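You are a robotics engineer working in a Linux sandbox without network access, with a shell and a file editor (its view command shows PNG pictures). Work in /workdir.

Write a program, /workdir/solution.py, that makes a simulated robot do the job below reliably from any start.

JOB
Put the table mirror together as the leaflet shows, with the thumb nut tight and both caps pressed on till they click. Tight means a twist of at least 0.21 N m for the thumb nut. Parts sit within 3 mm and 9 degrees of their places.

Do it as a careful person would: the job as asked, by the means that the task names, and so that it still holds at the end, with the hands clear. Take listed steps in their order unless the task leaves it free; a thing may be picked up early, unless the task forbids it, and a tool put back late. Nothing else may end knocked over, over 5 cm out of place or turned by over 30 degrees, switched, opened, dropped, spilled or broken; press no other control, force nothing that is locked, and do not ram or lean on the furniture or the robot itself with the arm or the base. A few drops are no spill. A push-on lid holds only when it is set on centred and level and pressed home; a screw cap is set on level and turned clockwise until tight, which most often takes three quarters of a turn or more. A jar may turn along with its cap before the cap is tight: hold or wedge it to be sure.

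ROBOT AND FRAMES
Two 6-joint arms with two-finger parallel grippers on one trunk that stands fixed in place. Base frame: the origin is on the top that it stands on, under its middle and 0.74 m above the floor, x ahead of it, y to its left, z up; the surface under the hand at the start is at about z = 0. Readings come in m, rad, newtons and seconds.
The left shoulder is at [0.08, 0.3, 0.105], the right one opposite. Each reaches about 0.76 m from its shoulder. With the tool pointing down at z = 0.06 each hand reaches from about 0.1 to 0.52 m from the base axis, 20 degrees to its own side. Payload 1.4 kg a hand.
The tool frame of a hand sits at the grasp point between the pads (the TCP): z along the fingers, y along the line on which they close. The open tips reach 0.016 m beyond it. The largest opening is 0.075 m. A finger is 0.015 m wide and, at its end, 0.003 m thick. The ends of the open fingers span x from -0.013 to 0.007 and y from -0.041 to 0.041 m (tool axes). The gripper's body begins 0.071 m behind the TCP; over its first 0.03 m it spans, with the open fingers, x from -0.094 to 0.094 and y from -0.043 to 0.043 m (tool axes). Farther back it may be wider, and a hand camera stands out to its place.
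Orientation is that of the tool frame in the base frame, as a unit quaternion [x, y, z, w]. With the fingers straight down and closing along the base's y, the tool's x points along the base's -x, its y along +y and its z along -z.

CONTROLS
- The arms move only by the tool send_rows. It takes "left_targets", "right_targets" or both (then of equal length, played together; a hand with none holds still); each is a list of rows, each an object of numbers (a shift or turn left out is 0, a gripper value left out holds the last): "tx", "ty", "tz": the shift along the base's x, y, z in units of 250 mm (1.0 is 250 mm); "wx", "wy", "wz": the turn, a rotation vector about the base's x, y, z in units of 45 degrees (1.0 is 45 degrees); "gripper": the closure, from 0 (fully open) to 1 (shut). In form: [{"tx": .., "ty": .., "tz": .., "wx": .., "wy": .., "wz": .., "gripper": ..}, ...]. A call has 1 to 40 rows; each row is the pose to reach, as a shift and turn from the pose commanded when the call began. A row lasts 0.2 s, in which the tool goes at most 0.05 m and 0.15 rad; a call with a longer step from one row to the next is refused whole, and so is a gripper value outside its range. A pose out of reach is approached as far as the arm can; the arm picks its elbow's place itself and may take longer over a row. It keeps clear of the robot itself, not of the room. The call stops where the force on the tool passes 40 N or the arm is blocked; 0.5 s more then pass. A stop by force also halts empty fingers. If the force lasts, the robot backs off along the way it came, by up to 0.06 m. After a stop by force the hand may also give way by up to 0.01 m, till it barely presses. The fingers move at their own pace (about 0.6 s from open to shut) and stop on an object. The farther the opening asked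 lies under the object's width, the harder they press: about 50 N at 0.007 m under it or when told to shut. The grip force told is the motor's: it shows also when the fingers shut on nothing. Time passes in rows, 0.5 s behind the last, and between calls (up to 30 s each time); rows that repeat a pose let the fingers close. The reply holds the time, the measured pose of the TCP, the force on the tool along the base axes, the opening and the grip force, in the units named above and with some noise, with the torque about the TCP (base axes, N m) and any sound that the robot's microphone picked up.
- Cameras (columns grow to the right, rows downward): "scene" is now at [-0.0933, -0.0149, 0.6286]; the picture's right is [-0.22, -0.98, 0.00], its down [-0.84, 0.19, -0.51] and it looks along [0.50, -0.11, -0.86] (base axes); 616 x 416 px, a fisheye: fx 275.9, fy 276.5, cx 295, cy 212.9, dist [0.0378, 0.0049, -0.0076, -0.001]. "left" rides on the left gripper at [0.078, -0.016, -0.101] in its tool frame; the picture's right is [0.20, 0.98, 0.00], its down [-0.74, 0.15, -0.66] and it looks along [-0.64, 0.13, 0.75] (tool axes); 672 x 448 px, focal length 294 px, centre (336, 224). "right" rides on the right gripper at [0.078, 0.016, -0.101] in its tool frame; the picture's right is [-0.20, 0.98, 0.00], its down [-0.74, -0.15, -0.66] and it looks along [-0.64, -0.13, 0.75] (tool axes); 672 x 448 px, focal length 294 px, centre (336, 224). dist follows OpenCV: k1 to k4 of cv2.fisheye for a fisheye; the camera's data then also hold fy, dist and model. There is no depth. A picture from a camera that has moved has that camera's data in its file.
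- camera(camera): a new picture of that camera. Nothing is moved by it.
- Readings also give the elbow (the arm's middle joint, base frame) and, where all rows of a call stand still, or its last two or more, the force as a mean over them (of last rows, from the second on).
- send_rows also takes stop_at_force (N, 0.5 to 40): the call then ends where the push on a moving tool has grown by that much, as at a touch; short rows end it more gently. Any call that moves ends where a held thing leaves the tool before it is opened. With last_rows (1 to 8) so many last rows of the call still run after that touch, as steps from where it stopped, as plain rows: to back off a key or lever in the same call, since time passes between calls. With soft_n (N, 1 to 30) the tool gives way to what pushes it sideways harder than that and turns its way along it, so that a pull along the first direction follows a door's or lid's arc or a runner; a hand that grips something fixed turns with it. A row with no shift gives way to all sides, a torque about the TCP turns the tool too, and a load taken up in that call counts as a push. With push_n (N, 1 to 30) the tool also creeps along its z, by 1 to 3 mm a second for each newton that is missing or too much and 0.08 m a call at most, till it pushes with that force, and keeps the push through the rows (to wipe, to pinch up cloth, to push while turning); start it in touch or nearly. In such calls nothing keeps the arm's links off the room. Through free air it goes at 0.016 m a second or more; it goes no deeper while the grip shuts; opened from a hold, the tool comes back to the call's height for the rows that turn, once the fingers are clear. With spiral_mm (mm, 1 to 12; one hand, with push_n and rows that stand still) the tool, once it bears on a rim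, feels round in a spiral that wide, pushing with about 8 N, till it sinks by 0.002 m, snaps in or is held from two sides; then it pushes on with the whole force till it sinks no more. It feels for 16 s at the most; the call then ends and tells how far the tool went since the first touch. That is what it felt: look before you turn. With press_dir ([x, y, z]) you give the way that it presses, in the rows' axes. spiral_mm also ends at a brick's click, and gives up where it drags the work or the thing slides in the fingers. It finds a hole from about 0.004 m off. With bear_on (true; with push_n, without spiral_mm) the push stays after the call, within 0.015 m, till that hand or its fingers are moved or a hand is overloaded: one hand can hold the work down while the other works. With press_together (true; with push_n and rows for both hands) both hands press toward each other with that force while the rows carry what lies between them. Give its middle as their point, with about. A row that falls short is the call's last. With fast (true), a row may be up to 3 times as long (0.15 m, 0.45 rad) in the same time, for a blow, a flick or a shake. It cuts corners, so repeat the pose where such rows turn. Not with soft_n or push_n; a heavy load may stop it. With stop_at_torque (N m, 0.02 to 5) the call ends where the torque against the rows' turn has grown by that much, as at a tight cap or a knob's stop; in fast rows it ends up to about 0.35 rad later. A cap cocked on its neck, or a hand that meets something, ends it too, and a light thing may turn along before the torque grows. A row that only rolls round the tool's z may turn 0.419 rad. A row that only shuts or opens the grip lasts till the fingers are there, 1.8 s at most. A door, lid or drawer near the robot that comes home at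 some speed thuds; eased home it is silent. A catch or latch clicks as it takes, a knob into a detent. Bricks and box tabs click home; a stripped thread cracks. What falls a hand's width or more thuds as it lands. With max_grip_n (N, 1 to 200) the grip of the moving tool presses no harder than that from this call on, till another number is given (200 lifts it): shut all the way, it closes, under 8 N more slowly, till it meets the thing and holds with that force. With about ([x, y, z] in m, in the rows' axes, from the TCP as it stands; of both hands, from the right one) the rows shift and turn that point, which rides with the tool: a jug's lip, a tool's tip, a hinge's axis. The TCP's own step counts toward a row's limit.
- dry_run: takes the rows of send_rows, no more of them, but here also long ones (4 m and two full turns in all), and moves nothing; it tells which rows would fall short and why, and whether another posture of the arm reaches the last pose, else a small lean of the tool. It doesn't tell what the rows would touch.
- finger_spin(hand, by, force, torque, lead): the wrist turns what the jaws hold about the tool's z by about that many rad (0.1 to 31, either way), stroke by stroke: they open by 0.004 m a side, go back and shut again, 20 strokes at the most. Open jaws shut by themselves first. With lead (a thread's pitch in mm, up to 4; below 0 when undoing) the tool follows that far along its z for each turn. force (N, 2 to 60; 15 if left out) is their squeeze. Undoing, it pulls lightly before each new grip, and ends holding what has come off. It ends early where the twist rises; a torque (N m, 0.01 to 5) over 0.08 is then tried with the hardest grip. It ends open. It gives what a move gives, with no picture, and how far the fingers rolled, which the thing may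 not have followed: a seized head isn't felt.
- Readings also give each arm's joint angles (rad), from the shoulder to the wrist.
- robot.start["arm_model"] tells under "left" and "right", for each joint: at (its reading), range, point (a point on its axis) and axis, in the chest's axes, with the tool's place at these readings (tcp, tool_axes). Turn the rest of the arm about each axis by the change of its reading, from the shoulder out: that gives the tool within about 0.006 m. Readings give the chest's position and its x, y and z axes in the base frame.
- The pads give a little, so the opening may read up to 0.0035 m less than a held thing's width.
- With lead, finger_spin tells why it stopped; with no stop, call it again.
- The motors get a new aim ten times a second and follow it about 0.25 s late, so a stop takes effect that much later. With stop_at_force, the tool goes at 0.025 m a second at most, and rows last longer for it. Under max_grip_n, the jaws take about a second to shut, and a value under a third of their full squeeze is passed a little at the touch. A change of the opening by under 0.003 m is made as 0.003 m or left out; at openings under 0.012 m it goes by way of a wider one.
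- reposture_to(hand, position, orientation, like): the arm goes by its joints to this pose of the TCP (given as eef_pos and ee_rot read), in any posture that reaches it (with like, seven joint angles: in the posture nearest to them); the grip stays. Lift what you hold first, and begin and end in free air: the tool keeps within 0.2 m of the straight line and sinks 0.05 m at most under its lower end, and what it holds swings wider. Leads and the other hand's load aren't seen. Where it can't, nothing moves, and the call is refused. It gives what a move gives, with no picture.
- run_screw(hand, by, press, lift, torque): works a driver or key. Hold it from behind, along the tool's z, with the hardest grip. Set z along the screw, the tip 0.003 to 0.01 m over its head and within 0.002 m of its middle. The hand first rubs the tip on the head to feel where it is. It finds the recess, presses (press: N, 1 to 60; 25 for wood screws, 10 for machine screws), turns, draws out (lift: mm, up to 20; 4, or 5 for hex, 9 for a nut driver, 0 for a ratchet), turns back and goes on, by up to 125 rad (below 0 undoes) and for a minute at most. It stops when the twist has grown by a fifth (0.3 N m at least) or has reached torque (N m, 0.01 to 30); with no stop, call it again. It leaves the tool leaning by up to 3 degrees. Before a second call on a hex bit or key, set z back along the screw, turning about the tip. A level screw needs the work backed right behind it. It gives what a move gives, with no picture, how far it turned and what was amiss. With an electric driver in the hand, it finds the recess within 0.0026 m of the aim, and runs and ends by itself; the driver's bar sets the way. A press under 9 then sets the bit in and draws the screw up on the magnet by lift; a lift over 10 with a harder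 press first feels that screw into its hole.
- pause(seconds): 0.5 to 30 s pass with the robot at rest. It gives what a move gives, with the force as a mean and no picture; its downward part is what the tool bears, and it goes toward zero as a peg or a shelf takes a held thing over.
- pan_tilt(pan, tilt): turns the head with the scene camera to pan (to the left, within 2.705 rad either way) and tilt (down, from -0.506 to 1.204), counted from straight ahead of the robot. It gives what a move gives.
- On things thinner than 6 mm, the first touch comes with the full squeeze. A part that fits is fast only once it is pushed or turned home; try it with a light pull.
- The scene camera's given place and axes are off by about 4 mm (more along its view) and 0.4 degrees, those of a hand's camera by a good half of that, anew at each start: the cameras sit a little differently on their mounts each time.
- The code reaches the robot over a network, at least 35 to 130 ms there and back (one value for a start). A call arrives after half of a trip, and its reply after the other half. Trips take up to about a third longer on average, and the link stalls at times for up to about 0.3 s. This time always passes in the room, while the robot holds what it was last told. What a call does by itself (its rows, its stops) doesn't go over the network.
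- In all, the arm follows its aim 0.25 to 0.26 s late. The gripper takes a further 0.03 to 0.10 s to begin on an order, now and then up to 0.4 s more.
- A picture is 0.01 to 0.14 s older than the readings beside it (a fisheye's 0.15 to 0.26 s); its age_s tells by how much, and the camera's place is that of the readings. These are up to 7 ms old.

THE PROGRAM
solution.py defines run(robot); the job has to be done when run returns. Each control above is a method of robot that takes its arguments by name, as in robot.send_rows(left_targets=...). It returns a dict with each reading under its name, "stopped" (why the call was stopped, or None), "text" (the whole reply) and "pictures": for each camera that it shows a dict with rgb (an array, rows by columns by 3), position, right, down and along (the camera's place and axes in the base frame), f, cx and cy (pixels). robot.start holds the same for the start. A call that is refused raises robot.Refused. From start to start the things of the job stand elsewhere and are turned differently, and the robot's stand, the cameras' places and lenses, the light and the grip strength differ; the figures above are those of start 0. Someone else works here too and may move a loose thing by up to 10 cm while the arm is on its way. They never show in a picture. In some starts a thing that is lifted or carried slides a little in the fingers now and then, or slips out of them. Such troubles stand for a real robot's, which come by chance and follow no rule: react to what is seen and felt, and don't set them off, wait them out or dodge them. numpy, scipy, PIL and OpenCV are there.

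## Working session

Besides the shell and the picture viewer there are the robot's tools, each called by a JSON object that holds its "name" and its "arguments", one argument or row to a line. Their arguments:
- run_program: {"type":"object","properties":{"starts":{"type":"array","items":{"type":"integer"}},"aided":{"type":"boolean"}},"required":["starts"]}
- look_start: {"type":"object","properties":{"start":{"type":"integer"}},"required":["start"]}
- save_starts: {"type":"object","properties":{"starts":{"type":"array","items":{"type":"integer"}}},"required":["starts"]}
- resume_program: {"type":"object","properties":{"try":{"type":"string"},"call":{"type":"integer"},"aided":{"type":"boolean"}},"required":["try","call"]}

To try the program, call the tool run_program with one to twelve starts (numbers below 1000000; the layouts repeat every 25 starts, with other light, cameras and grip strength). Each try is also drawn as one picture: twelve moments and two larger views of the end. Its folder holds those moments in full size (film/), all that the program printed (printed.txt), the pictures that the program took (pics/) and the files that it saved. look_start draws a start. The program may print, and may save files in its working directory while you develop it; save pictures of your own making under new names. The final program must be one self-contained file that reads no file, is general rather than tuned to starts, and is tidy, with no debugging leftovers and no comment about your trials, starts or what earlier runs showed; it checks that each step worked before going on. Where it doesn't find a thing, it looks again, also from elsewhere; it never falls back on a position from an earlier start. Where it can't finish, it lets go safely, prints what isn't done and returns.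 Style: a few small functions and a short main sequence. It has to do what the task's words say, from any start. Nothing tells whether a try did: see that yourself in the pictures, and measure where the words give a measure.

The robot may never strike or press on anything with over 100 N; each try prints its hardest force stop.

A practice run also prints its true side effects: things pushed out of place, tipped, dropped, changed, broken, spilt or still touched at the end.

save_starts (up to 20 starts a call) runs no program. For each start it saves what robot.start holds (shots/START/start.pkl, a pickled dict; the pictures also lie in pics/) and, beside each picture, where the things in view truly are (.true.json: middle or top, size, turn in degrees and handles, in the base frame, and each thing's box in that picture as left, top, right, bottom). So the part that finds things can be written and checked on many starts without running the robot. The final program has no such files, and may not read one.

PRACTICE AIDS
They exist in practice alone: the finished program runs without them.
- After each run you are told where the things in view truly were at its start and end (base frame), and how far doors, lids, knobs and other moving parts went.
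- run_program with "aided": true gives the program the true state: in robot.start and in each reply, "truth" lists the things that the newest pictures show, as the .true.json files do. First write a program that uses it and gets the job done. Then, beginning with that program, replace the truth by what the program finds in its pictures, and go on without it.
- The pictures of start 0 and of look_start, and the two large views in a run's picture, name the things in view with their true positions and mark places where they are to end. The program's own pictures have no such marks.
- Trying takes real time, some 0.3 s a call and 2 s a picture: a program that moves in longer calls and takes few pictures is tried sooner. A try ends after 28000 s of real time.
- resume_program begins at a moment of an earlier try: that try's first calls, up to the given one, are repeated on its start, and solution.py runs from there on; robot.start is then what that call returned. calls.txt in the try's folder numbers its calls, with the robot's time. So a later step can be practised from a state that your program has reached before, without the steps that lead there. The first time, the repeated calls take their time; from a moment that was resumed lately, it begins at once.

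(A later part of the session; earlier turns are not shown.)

```bash
cd /workdir && cat src/h_plan.py src/i_search.py
```

```text
# ---------------------------------------------------------------- planning

def behind_leaflet(world, points):
    leaflet = world.belief.pose("leaflet")
    return ((points[..., :2] - leaflet[:2, 3]) @ leaflet[:2, 1] > 0.115) & ("leaflet" not in world.missing)


class Room:
    """Height map of what stands on the table, grown cell by cell so that balls can be looked up."""

    CELL, CORNER, SIZE = 2.5 * MM, np.array([-0.35, -0.8]), (540, 640)

    def __init__(self, world, poses):
        self.world = world
        heights = self.walls(world) * np.int16(1000)
        for name, pose in {**poses, "stand": frame()}.items():
            points = carry(pose, shape_of(name).points)
            np.maximum.at(heights, self.cells(points), (points[:, 2] / MM).astype(np.int16))
        maps, kernels = [heights], [cv2.getStructuringElement(k, (3, 3)) for k in (cv2.MORPH_CROSS, cv2.MORPH_RECT)]
        for k in range(28):
            maps.append(cv2.dilate(maps[-1], kernels[k % 2]))
        self.maps = np.array(maps)

    @classmethod
    def cells(cls, points):
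        cells = np.clip(np.round((points[..., :2] - cls.CORNER) / cls.CELL), 0, np.array(cls.SIZE) - 1).astype(int)
        return cells[..., 0], cells[..., 1]

    @classmethod
    def walls(cls, world):
        """Bars the space behind the leaflet, and all that is not near a place where a thing has been."""
        outside = np.ones(cls.SIZE, np.uint8)
        cv2.fillConvexPoly(outside, cv2.convexHull(np.int32(np.c_[cls.cells(np.array(world.places))[::-1]])), 0)
        grid = np.moveaxis(np.indices(cls.SIZE), 0, -1) * cls.CELL + cls.CORNER
        return (cv2.distanceTransform(outside, cv2.DIST_L2, 5) * cls.CELL > 0.15) | behind_leaflet(world, grid)

    def above(self, points, radii):
        """Height of balls over what is under or beside them."""
        growth = np.clip(np.ceil(radii / self.CELL - 0.01), 0, len(self.maps) - 1).astype(int)
        return points[..., 2] - self.maps[(growth, *self.cells(points))] * MM

    def free(self, arm, angles, margin, opening, load=None, other=None):
        """Which postures keep this margin to the room, and are clear of the robot itself."""
        margin = np.reshape(margin, (-1, 1))
        points = [(FINGER_POINTS + Y * width / 2) * [1, sign, 1] for width in np.ravel(opening) for sign in (-1, 1)]
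        points = carry(arm.tool_at(angles), np.vstack(points + ([] if load is None else [load])))
        middles, radii = arm.balls(angles)
        free = (self.above(points, margin) > margin - 2 * MM).all(1)
        for wide, deep in ((0.6, 1), (0.85, 0.8), (1, 0.53)):
            free &= (self.above(middles[:, 4:], wide * (radii[4:] + margin)) > deep * (radii[4:] + margin)).all(1)
        partner = self.world.partner(arm)
        fixed = np.r_[np.column_stack(partner.balls(partner.angles() if other is None else other)), MAST]
        middles, radii = np.hstack([middles, points[:, ::12]]), np.r_[radii, np.full(len(points[0, ::12]), 0.005)]
        gaps = cdist(middles.reshape(-1, 3), fixed[:, :3]) - fixed[:, 3]
        free &= (gaps.min(1).reshape(len(angles), -1) > radii + 0.012 + margin).all(1)
        own = norm(middles[:, 16:, None] - middles[:, None, :6], axis=-1).min(2) - radii[0] - radii[16:]
        return free & (own > 0.004).all(1) & (arm.room_to_move(angles) > 0.035)

    def route(self, arm, goal, opening, load, margin):
        """Joint waypoints from the arm's posture to the goal, or None. Trees grow from both ends till they meet."""
        ends, rng = np.array([arm.angles(), goal]), self.world.rng

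        def advance(start, end):
            angles = np.linspace(start, end, int(norm((end - start) * REACH) / 0.008) + 2)
            away = cdist(angles * REACH, ends * REACH).min(1)
            free = self.free(arm, angles, np.clip(0.2 * away, 2 * MM, margin), opening, load) | (away < 8 * MM)
            return angles[np.argmin(np.r_[free[1:], False])]

        def grow(tree, target):
            branch = tree[cdist([branch[-1] * REACH for branch in tree], [target * REACH]).argmin()]
            tree.append(branch + [advance(branch[-1], target)])
            return tree[-1]

        def shortened(stops):
            for k in range(len(stops) - 1, 0, -1):
                if k == 1 or np.allclose(advance(stops[0], stops[k]), stops[k]):
                    return stops[:1] + shortened(stops[k:])
            return stops

        trees, target = [[[end]] for end in ends], goal
        for k in range(200):
            near, far = trees[k % 2], trees[1 - k % 2]
            out = grow(near, target)
            back = grow(far, out[-1])
            if np.allclose(out[-1], back[-1]):
                return shortened((out + back[-2::-1])[::-1 if k % 2 else 1])
            target = far[rng.integers(len(far))][-1] + rng.normal(size=6) * rng.uniform(0.05, 0.3)
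        return None


def grasps(name, height, yaws, pitches, x=0, back=0):
    """Tool poses in a part's frame, by style and by the part's symmetry; x and height are the pads'."""
    return [turns(name) @ frame(np.array([x, 0, height]) * MM, Z * yaw * DEG) @ spin(np.pi - pitch * DEG, Y)
            @ frame(-Z * (8 + back) * MM) for yaw in yaws for pitch in pitches]


def askew(styles):
    """The same grasps with the pads at a slant, for tight corners. The part swings square as they close."""
    return [spin(yaw * DEG) @ style @ PADS @ spin(roll * DEG, X) @ inv(PADS)
            for style in styles for roll in (-18, -9, 0, 9, 18) for yaw in (-10, 0, 10)]


# The grasps in which a part can be fitted, and those that only serve to bring it nearer or to right it.
FITTING = {
    "foot": grasps("foot", 50, range(0, 180, 20), (0, 20, 35)),
    "column": grasps("column", 33, [15], (0, 15, 30, 45)),
    "crossbar": grasps("crossbar", 9.5, [0], (0, 12, -15)) + grasps("crossbar", 11, [0], (24, 36, -30)),
    "nut": grasps("nut", 11, [15], [0]),
    "post": grasps("post", 42, [0, 90], (0, 15, 25, 35, 45, -20, -35)),
    "mirror": grasps("mirror", 0, [0], (0, 15, 25, 35, 45, -20, -35), back=8)
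    + grasps("mirror", 0, [0], (25, 40, 55, -30), back=35),
    "cap": grasps("cap", 12, [0], (15, 22, 30, -20, -32)) + grasps("cap", 13, [0], (38, 45)),
}
STEEP = [sign * pitch for pitch in (50, 70, 90, 140, 160, 180) for sign in (1, -1)]
MAKESHIFT = {
    "foot": [],
    "column": grasps("column", 30, [15], STEEP[:6], back=3) + askew(grasps("column", 33, [15], (45, -40))),
    "crossbar": grasps("crossbar", 18, range(0, 360, 90), (0, 20, 40), x=80) + grasps("crossbar", 18, [90], STEEP, 80, 3),
    "nut": grasps("nut", 11, [15], [20]) + grasps("nut", 6, [15], STEEP, back=3)
    + askew(grasps("nut", 12.5, [15], (30, 43, -30, -40))),
    "post": grasps("post", 48, [0, 90], STEEP[:6], back=3),
    "mirror": [],
    "cap": grasps("cap", 10, [0], STEEP, back=3) + askew(grasps("cap", 13, [0], (32, 44, -35))),
}
GRASPS = {name: np.array(FITTING[name] + MAKESHIFT[name]) for name in FITTING}
# How a part can rest on the table: tipped by so many degrees toward a direction; and how much further
# it may be tipped when it is let go.
RESTS = {"foot": ([(0, 0)], 0), "column": ([(0, 15), (90, 15)], 10), "crossbar": ([(0, 90), (90, 90), (180, 90)], 15),
         "nut": ([(0, 15), (90, 15), (180, 15)], 15), "post": ([(0, 0), (90, 0), (90, 90)], 4), "mirror": ([], 0),
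         "cap": ([(0, 0), (90, 0), (180, 0)], 15)}
# The steps in the leaflet's order: what the part sits on, its seat there (x, z), and its way into the seat.
SEATS = {"column": ("foot", 0, 16, 71), "crossbar": ("foot", 0, 66, 21), "nut": ("foot", 0, 75.7, 11.3),
         "post 1": ("crossbar", 80, 9.7, 22), "post 2": ("crossbar", -80, 9.7, 22), "mirror": ("crossbar", 0, 95.5, 22),
         "cap 1": ("post 1", 0, 94, 8), "cap 2": ("post 2", 0, 94, 8)}
STEPS = ("foot", *SEATS)
DEPTH = {"holder": 18, "rack": 12}
REST = {"nut": 7.7 * MM, "cap": 1 * MM}  # how far over its seat a part rests till it is turned or pressed
HOVER = 10 * MM
RELAY = 3  # the effort of setting a part down on the way and taking it anew


def seat_on_parent(step):
    return frame(np.array([SEATS[step][1], 0, SEATS[step][2]]) * MM)


def seat_on_foot(step):
    return frame() if step == "foot" else seat_on_foot(SEATS[step][0]) @ seat_on_parent(step)


def seat(world, step):
    """Where a part belongs now. The mirror goes between the tops of the posts, however these lean."""
    if step == "mirror":
        a, b = ((world.belief.pose(post) @ frame(Z * 0.102))[:3, 3] for post in ("post 1", "post 2"))
        return frame((a + b) / 2 - Z * 0.0162, Z * np.arctan2(a[1] - b[1], a[0] - b[0]))
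    return world.belief.pose(SEATS[step][0]) @ seat_on_parent(step)


def lift_for(world, name):
    """How far a part must rise to be clear of what it stands on or in."""
    parent = world.belief.parent[name]
    return (0 if parent is None else DEPTH.get(parent) or SEATS[name][3]) * MM + HOVER


def gape(name):
    """How far the fingers open beside a part."""
    return (WIDTH[kind(name)] + 20) * MM


def effort(arm, tools, lift, room=None, name=None):
    """How awkward it is to hold the tool at these poses and straight above; infinite where it can't be."""
    costs, fine = np.full(tools.shape[:-2], np.inf), (tools[..., 2, 2] < -0.5) & (abs(tools[..., 2, 1]) < 0.4)
    if not fine.any():
        return costs
    tools = tools[fine]
    low, high = arm.solve(tools), arm.solve(frame(Z * lift) @ tools)
    leeway = np.minimum(arm.room_to_move(low), arm.room_to_move(high))
    cost = np.where(leeway > 0.05, 0.08 / np.clip(leeway - 0.03, 0.01, 0.4), np.inf)
    cost += 1.5 * norm(tools[:, :2, 3] - arm.pivots[0, :2], axis=-1)
    cost += 1.5 * (1 + tools[:, 2, 2]) + 0.3 * (tools[:, 2, 0] > 0.1) + 2 * abs(tools[:, 2, 1])
    for margin, penalty in ((0, np.inf), (3 * MM, 1)) if room else ():
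        live, openings = np.isfinite(cost), (WIDTH[kind(name)] * MM, gape(name))
        if live.any():
            cost[live] += np.where(room.free(arm, low[live], margin, openings, other=PARK)
                                   & room.free(arm, high[live], margin, openings[0], other=PARK), 0, penalty)
    costs[fine] = cost
    return costs


def efforts(world, name, poses, lift, room=None, seating=False):
    """Effort of holding a part at these poses, by arm and style of grasp. A cap is seated across the mirror."""
    styles, count = GRASPS[kind(name)][:, ::1 + (seating and kind(name) == "cap")], len(FITTING[kind(name)])
    costs = np.full(poses.shape[:-2] + (2, len(styles)), np.inf)
    for group in (slice(count), slice(count, count if seating else None)):
        if np.isinf(costs).all():
            tools = poses[..., None, None, :, :] @ styles[group]
            costs[..., group] = np.stack([effort(arm, tools, lift, room, name).min(-1) for arm in world.arms.values()], -2)
    return costs + 2 * RELAY * np.maximum(0, np.arccos(np.clip(-styles[:, 0, 2, 2], -1, 1)) - 1)


def seat_efforts(world, step, seats, room=None):
    return efforts(world, step, seats, SEATS[step][3] * MM + HOVER, room, seating=True)


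def pick_efforts(world, name, poses):
    """The same for taking a part from among things at these poses."""
    room = Room(world, {other: pose for other, pose in poses.items() if other != name})
    return efforts(world, name, poses[name], lift_for(world, name), room)


def least(costs):
    return costs.min((-1, -2))


def step_effort(step, picks, seats):
    """Effort of a whole step. Posts and mirror can't be set down on the way."""
    direct = least(picks + seats)
    return direct if step in STORED else np.minimum(direct, least(picks) + least(seats) + RELAY)


def spots(world, name, room, yaws, rest=np.eye(4)):
    """Places on a grid at which a part would rest on free table."""
    places = np.mgrid[0.1:0.5:0.02, -0.36:0.37:0.02, 0:1].reshape(3, -1).T
    places = frame(places[:, None], np.outer(yaws, Z) * DEG).reshape(-1, 4, 4)
    points = carry(places @ rest, shape_of(name).hull) * [1, 1, 0]
    points = np.concatenate([points * share + places[:, None, :3, 3] * (1 - share) for share in (1, 0.6, 0.2)], 1)
    bases = [arm.pivots[0] * [1, 1, 0] for arm in world.arms.values()]
    apart = cdist(points.reshape(-1, 3), bases).reshape(len(places), -1).min(1) > 0.11
    return places[apart & (room.above(points, np.array(0.015)) >= 0).all(1)]


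def site_effort(world, site, picks):
    """Effort of all steps with the foot at this site, taking the finished mirror apart in thought."""
    start = world.poses()
    poses, total = {**start, "foot": site, **{step: site @ seat_on_foot(step) for step in SEATS}}, 0
    room = Room(world, poses)
    if not all(room.free(arm, PARK[None], 15 * MM, OPEN, other=PARK) for arm in world.arms.values()):
        return np.inf
    for step in reversed(SEATS):
        if np.isfinite(total):
            poses[step] = start[step]
            seats = seat_efforts(world, step, site @ seat_on_foot(step), Room(world, poses))
            total += step_effort(step, pick_efforts(world, step, poses), seats)
    if np.isfinite(total) and not np.allclose(site[:2, 3], start["foot"][:2, 3]):
        total += least(picks["foot"] + pick_efforts(world, "foot", poses))
    return total


def choose_site(world):
    """Where the foot should stand so that every step is within easy reach."""
    poses = world.poses()
    picks = {name: pick_efforts(world, name, world.poses(*STEPS[:k])) for k, name in enumerate(STEPS)}
    sites = np.r_[poses["foot"] @ turns("foot"), spots(world, "foot", Room(world, world.poses("foot")), range(0, 360, 15))]
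    costs = np.r_[-1, -1, np.zeros(len(sites) - 2)]
    for step in sorted(SEATS, key=lambda step: step not in STORED):
        live = np.isfinite(costs)
        if live.any():
            costs[live] += step_effort(step, picks[step], seat_efforts(world, step, sites[live] @ seat_on_foot(step)))
    ranked = []
    while np.isfinite(costs.min()) and len(ranked) < 80 and np.isfinite([cost for cost, _ in ranked]).sum() < 6:
        k = costs.argmin()
        ranked.append((site_effort(world, sites[k], picks), k))
        costs[norm((sites - sites[k])[:, :2] @ [0.06, 0, 0, 1], axis=1) < 0.03] += 0.5
        costs[k] = np.inf
    if not ranked or np.isinf(min(ranked)[0]):
        raise Trouble("no place on the table suits all steps")
    return sites[min(ranked)[1]]


# ---------------------------------------------------------------- searching

# In the order of the search: the least score at which a thing counts as seen on the table.
SCORES = {"leaflet": 0.45, "foot": 0.7, "rack": 0.6, "holder": 0.7, "crossbar": 0.7, "mirror": 0.7, "post 1": 0.8,
          "post 2": 0.8, "column": 0.85, "cap 1": 0.68, "cap 2": 0.68, "nut": 0.8}
TABLE = np.mgrid[0:0.8:0.02, -0.56:0.57:0.02, 0.01:1].reshape(3, -1).T
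NEAR = 0.36


def rests(world, name):
    """The ways in which a thing may lie on the table. Only one that has been handled can have fallen over."""
    return [resting(name, *way) for way in RESTS[kind(name)][0]] if name in world.handled else [frame()]


def extent(name, pose):
    return norm(shape_of(name).hull @ pose[:2, :3].T, axis=1).max()


def rate_places(world, view, name, rest, riders):
    """Rated places all over the table at which the picture looks like a thing with what rides on it."""
    shape, back = shape_of(name), inv(view.pose)
    step = max(4 * MM, 0.8 * shape.grain)
    grid = np.mgrid[-0.1:0.82:step, -0.6:0.6:step, 0:1].reshape(3, -1).T
    seen = carry(back, grid)
    grid = grid[view.inside(view.project(seen)) & (seen[:, 2] > 0.03) & ~behind_leaflet(world, grid)
                & (norm(seen, axis=1) < 2.2 * view.pose[2, 3])]
    arc, found = 2 * np.pi / (shape.symmetry if abs(rest[2, 2]) > 0.9 else 2), []
    rate, others = view.rater(name), [(view.rater(other), pose) for other, pose in riders.items()]
    for turn in spin(np.arange(0, arc, 1.5 * step / extent(name, rest) if arc > 0.6 else arc)):
        places = grid[grid @ turn[:3, 1] > 0.2] if name == "leaflet" else grid
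        shifts = places @ back[:3, :3].T
        ratings = rate(back @ turn @ rest, shifts)
        live = np.flatnonzero(ratings > 0.1)
        if others:
            ratings[live] += np.mean([other(back @ turn @ pose, shifts[live]) for other, pose in others], 0)
            ratings /= 2
        found += [(ratings[k], frame(places[k]) @ turn, rest) for k in live[np.argsort(-ratings[live])[:60]]]
    return found


def try_pose(view, name, pose, riders):
    """Fits a thing that is thought to rest on the table near a pose."""
    things, seen, grain = view.things, inv(view.pose) @ pose, shape_of(name).grain
    sigma = grain * np.array([1, 1, 0.01, 0.1, 0.1, min(1 / extent(name, pose), 40)])
    view.things = {**things, **{other: seen @ place for other, place in riders.items()}}
    fit = view.fit(name, seen, covariance(sigma, level(pose)), seen)
    view.things = things
    return fit or Fit(seen, None, 0.4, 0, -np.inf)


def best_guess(world, view, name, decoys):
    """The score and pose of what is most like a thing in a picture, by colour, size and edges."""
    riders = {other: world.belief.relate(name, other)[0] for other in SEATS if name in world.belief.lineage(other)[1:]}
    ways, guesses = rests(world, name), []
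    found = [place for rest in ways for place in rate_places(world, view, name, rest, riders)]
    while found and len(guesses) < 5:
        rating, place, rest = max(found, key=lambda option: option[0])
        found = [option for option in found if norm((option[1] - place)[:3, 3]) > 3 * shape_of(name).grain]
        fit = try_pose(view, name, place @ rest, riders)
        guesses.append(((rating + fit.share / 2) * 0.7 ** failures(decoys, name, place), fit, rest))
    if not guesses:
        return 0, None
    score, fit, rest = max(guesses, key=lambda guess: guess[0])
    if len(ways) > 1:
        places = view.pose @ fit.pose @ inv(rest) @ spin(np.arange(4) * np.pi / 2)
        fit = max((try_pose(view, name, place @ way, riders) for place in places for way in ways), key=lambda f: f.evidence)
    return score, view.pose @ fit.pose


def failures(decoys, name, pose):
    """How often such a thing was thought to be at this place and was not."""
    return sum(other == kind(name) and norm((place - pose)[:2, 3]) < 0.03 for other, place in decoys)


def dropped_in(world, view, name, decoys):
    """Enters a lost part as sitting in its stand or on its seat, if the picture does not speak against that."""
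    homes = [STORED[name]] if name in STORED else []
    if name in SEATS and world.done.issuperset(STEPS[:STEPS.index(name)]):
        parent = SEATS[name][0]
        homes.append((parent, inv(world.belief.pose(parent)) @ frame(Z * REST.get(kind(name), 0)) @ seat(world, name)))
    for parent, pose in homes:
        if parent in view.things and not failures(decoys, name, world.belief.pose(parent) @ pose):
            view.things[name] = view.things[parent] @ pose
            if view.presence(name) > 0.5:
                world.mount(name, parent, pose)
                return True
            del view.things[name]
    return False


def discover(world, view, name, decoys):
    """Enters a missing thing if the picture shows it. It stays in doubt till it has been seen from near."""
    belief = world.belief
    if not (name in world.handled and dropped_in(world, view, name, decoys)):
        score, pose = best_guess(world, view, name, decoys)
        if score < SCORES[name]:
            return
        pose = turned_like(pose, belief.pose(name), name) if pose[2, 2] > 0.9 else pose
        world.put(name, pose, spread([30, 30, 0.1], [0.1, 0.1, 15]))
        belief.insist(view.camera, name, inv(view.pose) @ pose,
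                      spread([4, 4, 99], [99, 99, min(0.25 / extent(name, pose), 15)]), level(pose))
        world.places.append(pose[:3, 3])
    world.missing.remove(name)
    world.arrange(view)
    if name != "leaflet" and not (world.measure(view, name) and name in world.handled and is_near(view, name)):
        world.unsure.add(name)


def is_near(view, name):
    return norm(view.things[name][:3, 3]) < NEAR


def inspect(world, view, decoys):
    """Checks the known things against a picture. Only a look from near settles whether one is there."""
    for name, found in world.measure_all(view).items():
        on_table = world.belief.parent[name] is None
        if name not in view.things or found is None:
            continue
        if name not in world.unsure or not is_near(view, name):
            if not found and on_table and name in LOOSE and view.presence(name) < 2 * ABSENT:
                world.unsure.add(name)
        elif on_table and len(rests(world, name)) > 1:
            world.lose(name)
        elif found or world.seek(view, name) or not on_table and name in world.done and view.presence(name) > ABSENT:
            world.unsure.remove(name)
        else:
            decoys.append((kind(name), world.belief.pose(name)))
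            world.lose(name)
        world.arrange(view)
    for name in SCORES:
        if name in world.missing:
            discover(world, view, name, decoys)


def clearness(view, points):
    """How well a view would show small things at these points, from 0 to 1."""
    points = carry(inv(view.pose), points)
    shows = view.visible(points) & (abs(view.project(points) - view.centre) < 0.87 * view.centre).all(1)
    return shows * np.interp(norm(points, axis=1), [0.3, NEAR, 0.6], [1, 0.6, 0.1])


def vantage(world, points, weights):
    """The free arm and the posture from which its camera sees the most of these weighted points."""
    room, rng, options = Room(world, world.poses()), world.rng, []
    lowest = 0.2 if world.missing & {"foot", *FIXED} else 0.14
    for side, arm in world.arms.items():
        aims = points[rng.choice(len(points), 2000, p=weights / weights.sum())] - arm.pivots[0]
        angles = rng.uniform([-0.4, -0.8, 0.4, -0.5, 1.1, -1.6], [0.4, 1, 2.4, 0.3, 2.04, 1.6], (2000, 6))
        angles[:, 0] += np.arctan2(aims[:, 1], aims[:, 0])
        angles[:, 3] += np.pi - angles[:, 1] - angles[:, 2]
        angles = angles[abs(arm.tool_at(angles)[:, 2, 3] - lowest - 0.05) < 0.05]
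        view = View(side + " camera", world.robot.start["pictures"][side])
        for posture in angles[room.free(arm, angles, 0.03, OPEN, other=PARK)][:0 if arm.held else 80]:
            world.arrange(view, posture)
            options.append((clearness(view, points) ** 2 @ weights, side, posture))
    if not options:
        raise Trouble("no hand can get to where it could look")
    _, side, posture = max(options, key=lambda option: option[0])
    return world.arms[side], posture


def worth_seeing(world, unseen):
    """Points to look at and their weights: round the things in doubt, and where a missing one may be."""
    points = []
    for name in sorted(world.unsure):
        pose = world.belief.pose(name)
        middle = carry(pose, shape_of(name).hull).mean(0)
        points.append(middle + ring(0.7 * extent(name, pose) + 0.012, 0.008, 8))
    weights = [np.full(8, 1 / 8)] * len(points)
    if world.missing:
        for name in world.missing & world.handled:
            unseen = unseen / (0.15 + norm(TABLE[:, :2] - world.belief.pose(name)[:2, 3], axis=1)) ** 2
        points, weights = points + [TABLE], weights + [2 * unseen / unseen.sum()]
    return np.vstack(points), np.concatenate(weights)


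def search(world):
    """Looks from ever new places till every thing is found and none is in doubt."""
    reach = cdist(TABLE, [arm.pivots[1] for arm in world.arms.values()]).min(1)
    unseen, decoys, cameras = np.interp(reach, [0.5, 0.7], [1, 0.02]), [], ["scene"]
    if world.missing:
        world.park()
        cameras += SIDES
    for _ in range(12):
        for camera in cameras:
            view = world.view(camera)
            inspect(world, view, decoys)
            unseen *= 1 - 0.9 * (view.visible(carry(inv(view.pose), TABLE)) if camera == "scene" else clearness(view, TABLE))
        if not world.missing and not world.unsure:
            return
        unseen *= (Room(world, world.poses()).above(TABLE, np.array(0.005)) > 0) + 0.02 * ~behind_leaflet(world, TABLE)
        arm, posture = vantage(world, *worth_seeing(world, unseen))
        world.approach(arm, posture, OPEN)
        cameras = [arm.side] + ["scene"] * bool(world.missing)
    world.unsure.clear()
    if world.missing:
        world.setbacks += 2
        raise Trouble("not found: " + ", ".join(sorted(world.missing)))


def wake_up(world):
    """Clears the view, and learns how much the joints drag and where the hands' cameras sit."""
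    world.take(world.robot.pan_tilt(pan=0, tilt=1.05))
    for side, arm in world.arms.items():
        world.follow(arm, np.linspace(arm.solve(frame(Z * 0.025) @ world.belief.pose(side)), PARK, 8))
        for sign in (1, -1, 1, -1, 1, 0):
            world.follow(arm, [PARK + 0.025 * sign])
        view = world.view(side)
        view.things = {}
        world.measure(view, "hand " + side)
```

```bash
cd /workdir && cat src/j_skills.py src/k_main.py
```

```text
# ---------------------------------------------------------------- handling

EXITS = np.array([(0, 0, -1), (0.6, 0, -0.8), (1, 0, -0.2), (-0.6, 0, -0.8)])
SUNK = {"crossbar": 4, "nut": 9}  # a part is in once it is less than so many millimetres over its seat; else 5
COARSE, FAIR = spread([2.5, 2.5, 2], [2, 2, 3]), spread([1.6, 1.2, 1.2], [1.5, 1.5, 2.5])


def choice(world, costs):
    """The arm and the style of grasp with the least effort; after a setback, perhaps another."""
    if np.isinf(costs.min()):
        raise Trouble("a part is out of reach")
    costs = costs + world.rng.uniform(0, 0.3 * max(world.setbacks - 1, 0), costs.shape)
    side, style = np.unravel_index(costs.argmin(), costs.shape)
    return world.arms[SIDES[side]], style


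def clear_way(room, arm, start, end, name):
    """Whether the hand, open for a part, can go straight from one pose to another."""
    return room.free(arm, arm.solve(line(start, end, 0.008)), MM, gape(name)).all()


def doorway(world, arm, tool, name):
    """A pose from which the open hand can go straight to a grasp, and to which it can withdraw."""
    room = Room(world, world.poses())
    for margin, depth in itertools.product((0.012, 0.006, 0.002), (0.04, 0.055, 0.07, 0.085, 0.1)):
        for door in tool @ frame(np.r_[EXITS, [-tool[2, :3]]] * depth):
            if room.free(arm, arm.solve(door[None]), margin, [0, gape(name), OPEN]) and clear_way(room, arm, tool, door, name):
                return door
    return tool @ frame(-Z * 0.03)


def raised(arm, tool, lift):
    """The pose so far above another, with as much to spare as the arm's reach allows."""
    poses = frame(np.outer(lift + np.array([0, 5, 10, 15]) * MM, Z)) @ tool
    return poses[(arm.room_to_move(arm.solve(poses[1:])) > 0.05).sum()]


def steer(world, arm, mover, goal, tolerance, *needed):
    """Looks and corrects till the tool or its load is at the goal, a function that gives the pose."""
    for looks in range(4):
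        if arm.held:
            world.unsettle(arm.held, 1)
        world.look(arm, *needed)
        seen = world.belief.pose(mover)
        for attempt in range(6):
            if (abs(world.offset(mover, goal())) < tolerance * (1 + 0.2 * attempt)).all():
                if norm(world.offset(mover, seen)[:3]) < (3 + looks) * MM:
                    return
                break
            world.glide(arm, goal() @ world.belief.relate(mover, arm.side)[0])
    raise Trouble(f"the {arm.side} hand does not get to its place")


def reach_for(world, arm, name, holds):
    """Brings the open fingers round a part, in the easiest of these tool poses in its frame."""
    belief = world.belief
    for attempt in range(3):
        costs = effort(arm, belief.pose(name) @ holds, lift_for(world, name), Room(world, world.poses(name)), name)
        if not attempt or np.isfinite(costs.min()):
            hold = holds[costs.argmin()]
        tool = belief.pose(name) @ hold
        if attempt and clear_way(Room(world, world.poses()), arm, belief.pose(arm.side), tool, name):
            break
        world.approach(arm, arm.solve(doorway(world, arm, tool, name)), gape(name))
        world.look(arm, name)
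    world.glide(arm, frame(Z * MM) @ belief.pose(name) @ hold)
    steer(world, arm, arm.side, lambda: belief.pose(name) @ hold, FAIR, name)
    return hold


def squaring(name, hold):
    """How a part swings between the closing pads till its flats lie on them."""
    flats = GRASPS[kind(name)][0, :, :3, 1] @ hold[:3, :3]
    turn = np.cross(flats[flats[:, 1].argmax()], Y) * (kind(name) in ("column", "nut", "cap"))
    return PADS @ frame(turn=turn) @ inv(PADS)


def pick(world, name, costs):
    """Takes a part and lifts it clear."""
    belief, (arm, style) = world.belief, choice(world, costs)
    hold, lift = reach_for(world, arm, name, GRASPS[kind(name)][style]), lift_for(world, name)
    world.handled.add(name)
    world.grip(arm, 0)
    if not -4 < arm.opening / MM - WIDTH[kind(name)] < 5:
        world.unsure.add(name)
        world.grip(arm, gape(name))
        raise Trouble(f"the fingers have missed the {name}")
    arm.held, swing = name, squaring(name, hold)
    belief.attach(name, arm.side)
    belief.value[name], hold = swing @ belief.value[name], hold @ inv(swing)
    belief.loosen(name, spread([0.7, 2, 0.7], [3, 1, 3]), hold)
    belief.insist(name, arm.side, hold, spread([9, 0.2, 9], [0.5, 9, 0.5]))
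    world.glide(arm, raised(arm, belief.pose(arm.side), lift), pace=0.008)
    world.unsettle(name, 2)
    world.look(arm, name)
    return arm


def carry_effort(world, arm, poses, lift, room=None):
    """Effort of bringing the held part to these poses as it is held, for each turn that it allows."""
    return effort(arm, poses[..., None, :, :] @ turns(arm.held) @ inv(world.belief.value[arm.held]), lift, room, arm.held)


def bring(world, arm, pose, lift):
    """Carries the held part to above a pose."""
    costs = carry_effort(world, arm, pose, lift, Room(world, world.poses(arm.held)))
    costs = np.minimum(costs, carry_effort(world, arm, pose, lift) + 9)
    if np.isinf(costs.min()):
        raise Trouble(f"the place for the {arm.held} is out of reach")
    tool = pose @ turns(arm.held)[costs.argmin()] @ inv(world.belief.value[arm.held])
    world.approach(arm, arm.solve(raised(arm, tool, lift)))


def lower(world, arm, goal, way, lag):
    """Lowers the held part bit by bit till it lags so far behind, then eases off."""
    belief, height = world.belief, way + 2 * MM
    tool = goal @ inv(belief.value[arm.held])
    while height > -2.5 * MM and belief.pose(arm.held)[2, 3] - goal[2, 3] < height + lag:
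        height = max(height - (4 if height > way - 5 * MM else 10) * MM, -3 * MM)
        world.glide(arm, frame(Z * height) @ tool, pace=0.004, press=True)
    world.glide(arm, belief.pose(arm.side))


def release(world, arm, parent, pose):
    """Lets go of the held part, which should come to rest at this pose, withdraws and looks at it."""
    name, arm.held = arm.held, None
    if parent:
        world.mount(name, parent, inv(world.belief.pose(parent)) @ pose)
    else:
        world.put(name, pose)
    world.grip(arm, gape(name))
    world.glide(arm, doorway(world, arm, world.belief.pose(arm.side), name))
    world.look(arm, name)


def set_down(world, arm, spot, rest):
    """Lets go of the held part at one pose on the table, from which it should settle into the other."""
    name = arm.held

    def goal():
        return turned_like(spot, world.belief.pose(name), name)

    bring(world, arm, spot, HOVER)
    steer(world, arm, name, lambda: frame(Z * 8 * MM) @ goal(), COARSE, name)
    lower(world, arm, goal(), 6 * MM, 3 * MM)
    release(world, arm, None, rest)


def insert(world, arm, parent, place, way):
    """Puts the held part into its place, a function that gives the pose, from so far above."""
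    name, bases = arm.held, world.belief.lineage(parent)
    fine = spread([0.7, 0.7, 1.6], [1, 1, 0.7 * MM / shape_of(name).radius / DEG])

    def goal():
        return turned_like(place(), world.belief.pose(name), name)

    def sunk():
        error = world.offset(name, goal())
        return norm(error[:2]) < 5 * MM and error[2] < SUNK.get(kind(name), 5) * MM

    bring(world, arm, place(), way + HOVER)
    for _ in range(3):
        world.jostle(0.5)
        steer(world, arm, name, lambda: frame(Z * (way + 3 * MM)) @ goal(), fine, bases[-1], parent, name)
        lower(world, arm, goal(), way, 5 * MM)
        if not sunk():
            world.command(arm, [{}] * 3, push_n=5, spiral_mm=4, press_dir=[0, 0, -1])
            world.jostle(3)
            world.unsettle(name, 3)
            world.look(arm, bases[-1], name)
        if sunk():
            world.jostle(1)
            return release(world, arm, parent, frame(Z * REST.get(kind(name), 0)) @ place())
        world.rise(arm, way + 5 * MM - world.offset(name, goal())[2])
    raise Trouble(f"the {name} does not go into its place")


def halfway(world, arm, seats=None):
    """Where to let go of the held part and how it then rests, to be taken on to where these efforts apply."""
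    name, room, options = arm.held, Room(world, world.poses(arm.held)), [(np.inf,)]
    ways, spare = RESTS[kind(name)]

    def total(places, loose, rest, room=None):
        onward = efforts(world, name, places @ rest, HOVER, room)
        onward = 0 if seats is None else np.minimum(least(onward + seats), least(onward) + 3 * RELAY)
        return carry_effort(world, arm, places @ loose, HOVER, room).min(-1) + onward

    for (tip, yaw), tilt in itertools.product(ways, sorted({0, spare, -spare}, key=abs)):
        loose, rest = resting(name, tip + tilt, yaw), resting(name, tip, yaw)
        places = spots(world, name, room, np.arange(0, 360 if tip or tilt else 360 / shape_of(name).symmetry, 30), rest)
        places = world.rng.permutation(places[np.isfinite(carry_effort(world, arm, places @ loose, HOVER)).any(-1)])[:600]
        if len(places) and min(option[0] for option in options) > 3 * RELAY:
            places = places[np.argsort(total(places, loose, rest))[:80]]
            costs = total(places, loose, rest, room) + tip / 90 + abs(tilt) / 15
            options.append((costs.min(), places[costs.argmin()] @ loose, places[costs.argmin()] @ rest))
    cost, *poses = min(options, key=lambda option: option[0])
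    if np.isinf(cost):
        raise Trouble(f"no free spot for the {name}")
    return poses


def fetch(world, step):
    """Gets a part into a grasp that suits its seat, setting it down on the way where need be."""
    lift, lean = SEATS[step][3] * MM + HOVER, {"nut": 25, "mirror": 60, "post": 55}.get(kind(step), 48) * DEG
    for _ in range(5):
        room = Room(world, world.poses(step))
        seats = seat_efforts(world, step, seat(world, step), room)
        arm = world.holder() or pick(world, step, pick_efforts(world, step, world.poses()) + np.minimum(seats, 3 * RELAY))
        if step == "mirror" or (-world.belief.value[step][2, 2] > np.cos(lean)
                                and np.isfinite(carry_effort(world, arm, seat(world, step), lift, room)).any()):
            return arm
        set_down(world, arm, *halfway(world, arm, seats))
    raise Trouble(f"no grasp of the {step} suits its seat")


# ---------------------------------------------------------------- fastening

TWIST = 0.34  # N m beyond the arm's own friction: safely tight, and well short of stripping the thread
PITCH = 1 * MM / (2 * np.pi)
FINGERTIPS = np.concatenate(grasps("cap", 18, (0, 30, 60), (0, 15, 25, 35, 45), back=6.5)) @ frame(-X * 5 * MM)


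def over_nut(world, yaws, heights=0):
    """Tool poses that hold the nut turned by these angles on the foot, and so much higher than now."""
    heights = world.belief.value["nut"][2, 3] + heights
    return world.belief.pose("foot") @ frame(np.multiply.outer(heights, Z), np.multiply.outer(yaws, Z)) @ GRASPS["nut"][0, 0]


def plan_stroke(world):
    """The arm, the angles at which its clockwise stroke begins and ends, and where its wrist is unrolled."""
    yaws, room, options = np.arange(0, 720, 15) * DEG, Room(world, world.poses("nut")), []
    for side, arm in world.arms.items():
        tools = over_nut(world, yaws)
        costs, rolls = effort(arm, tools, HOVER, room, "nut"), abs(arm.solve(tools)[:, 5])
        for first, count in itertools.product(range(24), (4, 6, 8, 10, 12)):
            span = slice(first, first + count + 1)
            options.append((costs[span].mean() + rolls[span].min() - 0.1 * count, side,
                            yaws[first + count], yaws[first], yaws[span][rolls[span].argmin()]))
    cost, side, *angles = min(options)
    if np.isinf(cost):
        raise Trouble("no hand can turn the nut")
    return world.arms[side], *angles


def on_flats(world, yaw):
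    """The nearest angle at which the pads lie on flats of the nut."""
    return yaw + (unframe(world.belief.value["nut"])[5] - yaw + 15 * DEG) % (30 * DEG) - 15 * DEG


def swivel(world, arm, start, end, push=0, pace=0.12, **options):
    """Turns the hand about the nut's axis while pushing down. Gives the reply."""
    yaws = np.linspace(start, end, 2 + int(abs(end - start) / pace))[1:]
    path = arm.solve(over_nut(world, yaws, (yaws - start) * PITCH * (push > 0)))
    return world.follow(arm, [angles + arm.give(angles, push) for angles in path], press=push > 0, **options)


def let_go_of_nut(world, arm, start):
    """Opens the fingers after a turn that began at this angle. Gives the angle at which it ended."""
    belief, near = world.belief, start - np.pi / 2
    yaw = near - world.offset(arm.side, over_nut(world, near))[5]
    height = max(belief.value["nut"][2, 3] + (yaw - start) * PITCH, seat_on_parent("nut")[2, 3])
    world.mount("nut", "foot", frame(Z * height, Z * yaw))
    swivel(world, arm, yaw, yaw, opening=gape("nut"))
    belief.loosen("foot", spread([1, 1, 0], [0, 0, 3]))
    world.unsettle("crossbar", 1)
    return yaw


def cinch(world, arm, start, yaw):
    """Turns the nut in small steps while feeling the twist. Gives the last angle and whether it is tight."""
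    def step(k, push):
        return swivel(world, arm, yaw - 2 * DEG * (k - 1), yaw - 2 * DEG * k, push)[arm.side + "_moment"][2]

    swivel(world, arm, start, yaw + 10 * DEG)
    friction = np.mean([step(k, 0) for k in range(-4, 1)][1:])
    world.grip(arm, 0)
    for k in range(24):
        twist = step(k, min(6 + 0.6 * k, 14)) - friction
        if twist > TWIST or k > 7 and twist < 0.08:
            break
    return let_go_of_nut(world, arm, yaw), twist > TWIST


def tighten(world):
    """Runs the nut down stroke by stroke, and tightens it."""
    def above_seat():
        return world.offset("nut", seat(world, "nut"))[2]

    arm, first, last, unrolled = plan_stroke(world)
    yaw = on_flats(world, first)
    reach_for(world, arm, "nut", inv(world.belief.pose("nut")) @ over_nut(world, np.array([yaw])))
    for stroke in range(int(10 * 2 * np.pi / (first - last))):
        world.grip(arm, 0)
        if abs(arm.opening / MM - WIDTH["nut"]) > 4:
            world.unsure.add("nut")
            world.grip(arm, gape("nut"))
            raise Trouble("the fingers have missed the nut")
        swivel(world, arm, yaw, yaw, 4)
        pace = 0.07 if above_seat() < 2.5 * MM else 0.12
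        stopped = swivel(world, arm, yaw, yaw + last - first, 4, pace, stop_at_torque=0.2)["stopped"]
        yaw, tight = let_go_of_nut(world, arm, yaw), False
        if stopped or stroke % 3 == 0:
            world.look(arm, "foot", "nut")
        if stopped and above_seat() < 3 * MM:
            yaw, tight = cinch(world, arm, yaw, on_flats(world, unrolled + 10 * DEG))
        if tight:
            world.glide(arm, doorway(world, arm, world.belief.pose(arm.side), "nut"))
            return world.look(arm, "foot")
        swivel(world, arm, yaw, on_flats(world, first))
        yaw = on_flats(world, first)
    raise Trouble("the nut does not get tight")


def press_home(world, name):
    """Presses a cap down with the shut fingers till it clicks."""
    belief, room = world.belief, Room(world, world.poses(name))
    costs = np.array([effort(arm, belief.pose(name) @ FINGERTIPS, 2 * HOVER, room, name) for arm in world.arms.values()])
    arm, k = choice(world, costs - [[0.3 * (norm(arm.angles() - PARK) > 0.1)] for arm in world.arms.values()])
    world.approach(arm, arm.solve(frame(Z * 2 * HOVER) @ belief.pose(name) @ FINGERTIPS[k]), 0)
    steer(world, arm, arm.side, lambda: frame(Z * 5 * MM) @ belief.pose(name) @ FINGERTIPS[k], FAIR, "foot", name)
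    touch = belief.pose(name) @ FINGERTIPS[k]
    world.glide(arm, frame(-Z * 2 * MM) @ touch, pace=0.003, press=True)
    for force in range(7, 36, 4):
        if not world.clicked:
            world.follow(arm, [arm.solve(touch) + arm.give(arm.solve(touch), force)], press=True)
    world.follow(arm, [arm.solve(touch)])
    world.rise(arm, 2 * HOVER)
    world.jostle(1)
    if not world.clicked:
        world.unsure.add(name)
        raise Trouble(f"the {name} has not clicked")


# ---------------------------------------------------------------- the job

def put_away(world):
    """Puts a held part back in its stand or on the table."""
    arm = world.holder()
    if arm and arm.held in STORED:
        stand, pose = STORED[arm.held]
        insert(world, arm, stand, lambda: world.belief.pose(stand) @ pose, DEPTH[stand] * MM)
    elif arm:
        set_down(world, arm, *halfway(world, arm))


def place_foot(world):
    """Stands the foot where all the work can be reached."""
    put_away(world)
    site, poses = choose_site(world), world.poses()
    if np.allclose(site[:2, 3], poses["foot"][:2, 3]):
        world.put("foot", site)
    else:
        costs = pick_efforts(world, "foot", poses) + pick_efforts(world, "foot", {**poses, "foot": site})
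        set_down(world, pick(world, "foot", costs), site, site)


def fit_part(world, step):
    """Puts a part on its seat, and fastens it if it is the nut or a cap."""
    if world.holder() and world.holder().held != step:
        put_away(world)
    if world.belief.parent[step] != SEATS[step][0]:
        insert(world, fetch(world, step), SEATS[step][0], lambda: seat(world, step), SEATS[step][3] * MM)
    if step == "nut":
        tighten(world)
    if kind(step) == "cap" and not world.clicked:
        press_home(world, step)


def assemble(world):
    """Does the leaflet's steps in turn, looking round before each and trying again after a setback."""
    for _ in range(40):
        left = [step for step in STEPS if step not in world.done]
        if not left or world.setbacks > 5:
            return
        try:
            search(world)
            step = next(step for step in STEPS if step not in world.done)
            place_foot(world) if step == "foot" else fit_part(world, step)
            world.done.add(step)
            world.setbacks, world.clicked = 0, False
            print(f"done: {step}")
        except (Trouble, world.robot.Refused) as trouble:
            world.setbacks += 1
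            print(f"setback: {trouble}")


def run(robot):
    world = World(robot)
    for stage in (wake_up, assemble, put_away, World.park):
        try:
            stage(world)
        except (Trouble, robot.Refused) as trouble:
            print(f"setback: {trouble}")
    left = [step for step in STEPS if step not in world.done]
    print("not done: " + ", ".join(left) if left else "the mirror is assembled")
```

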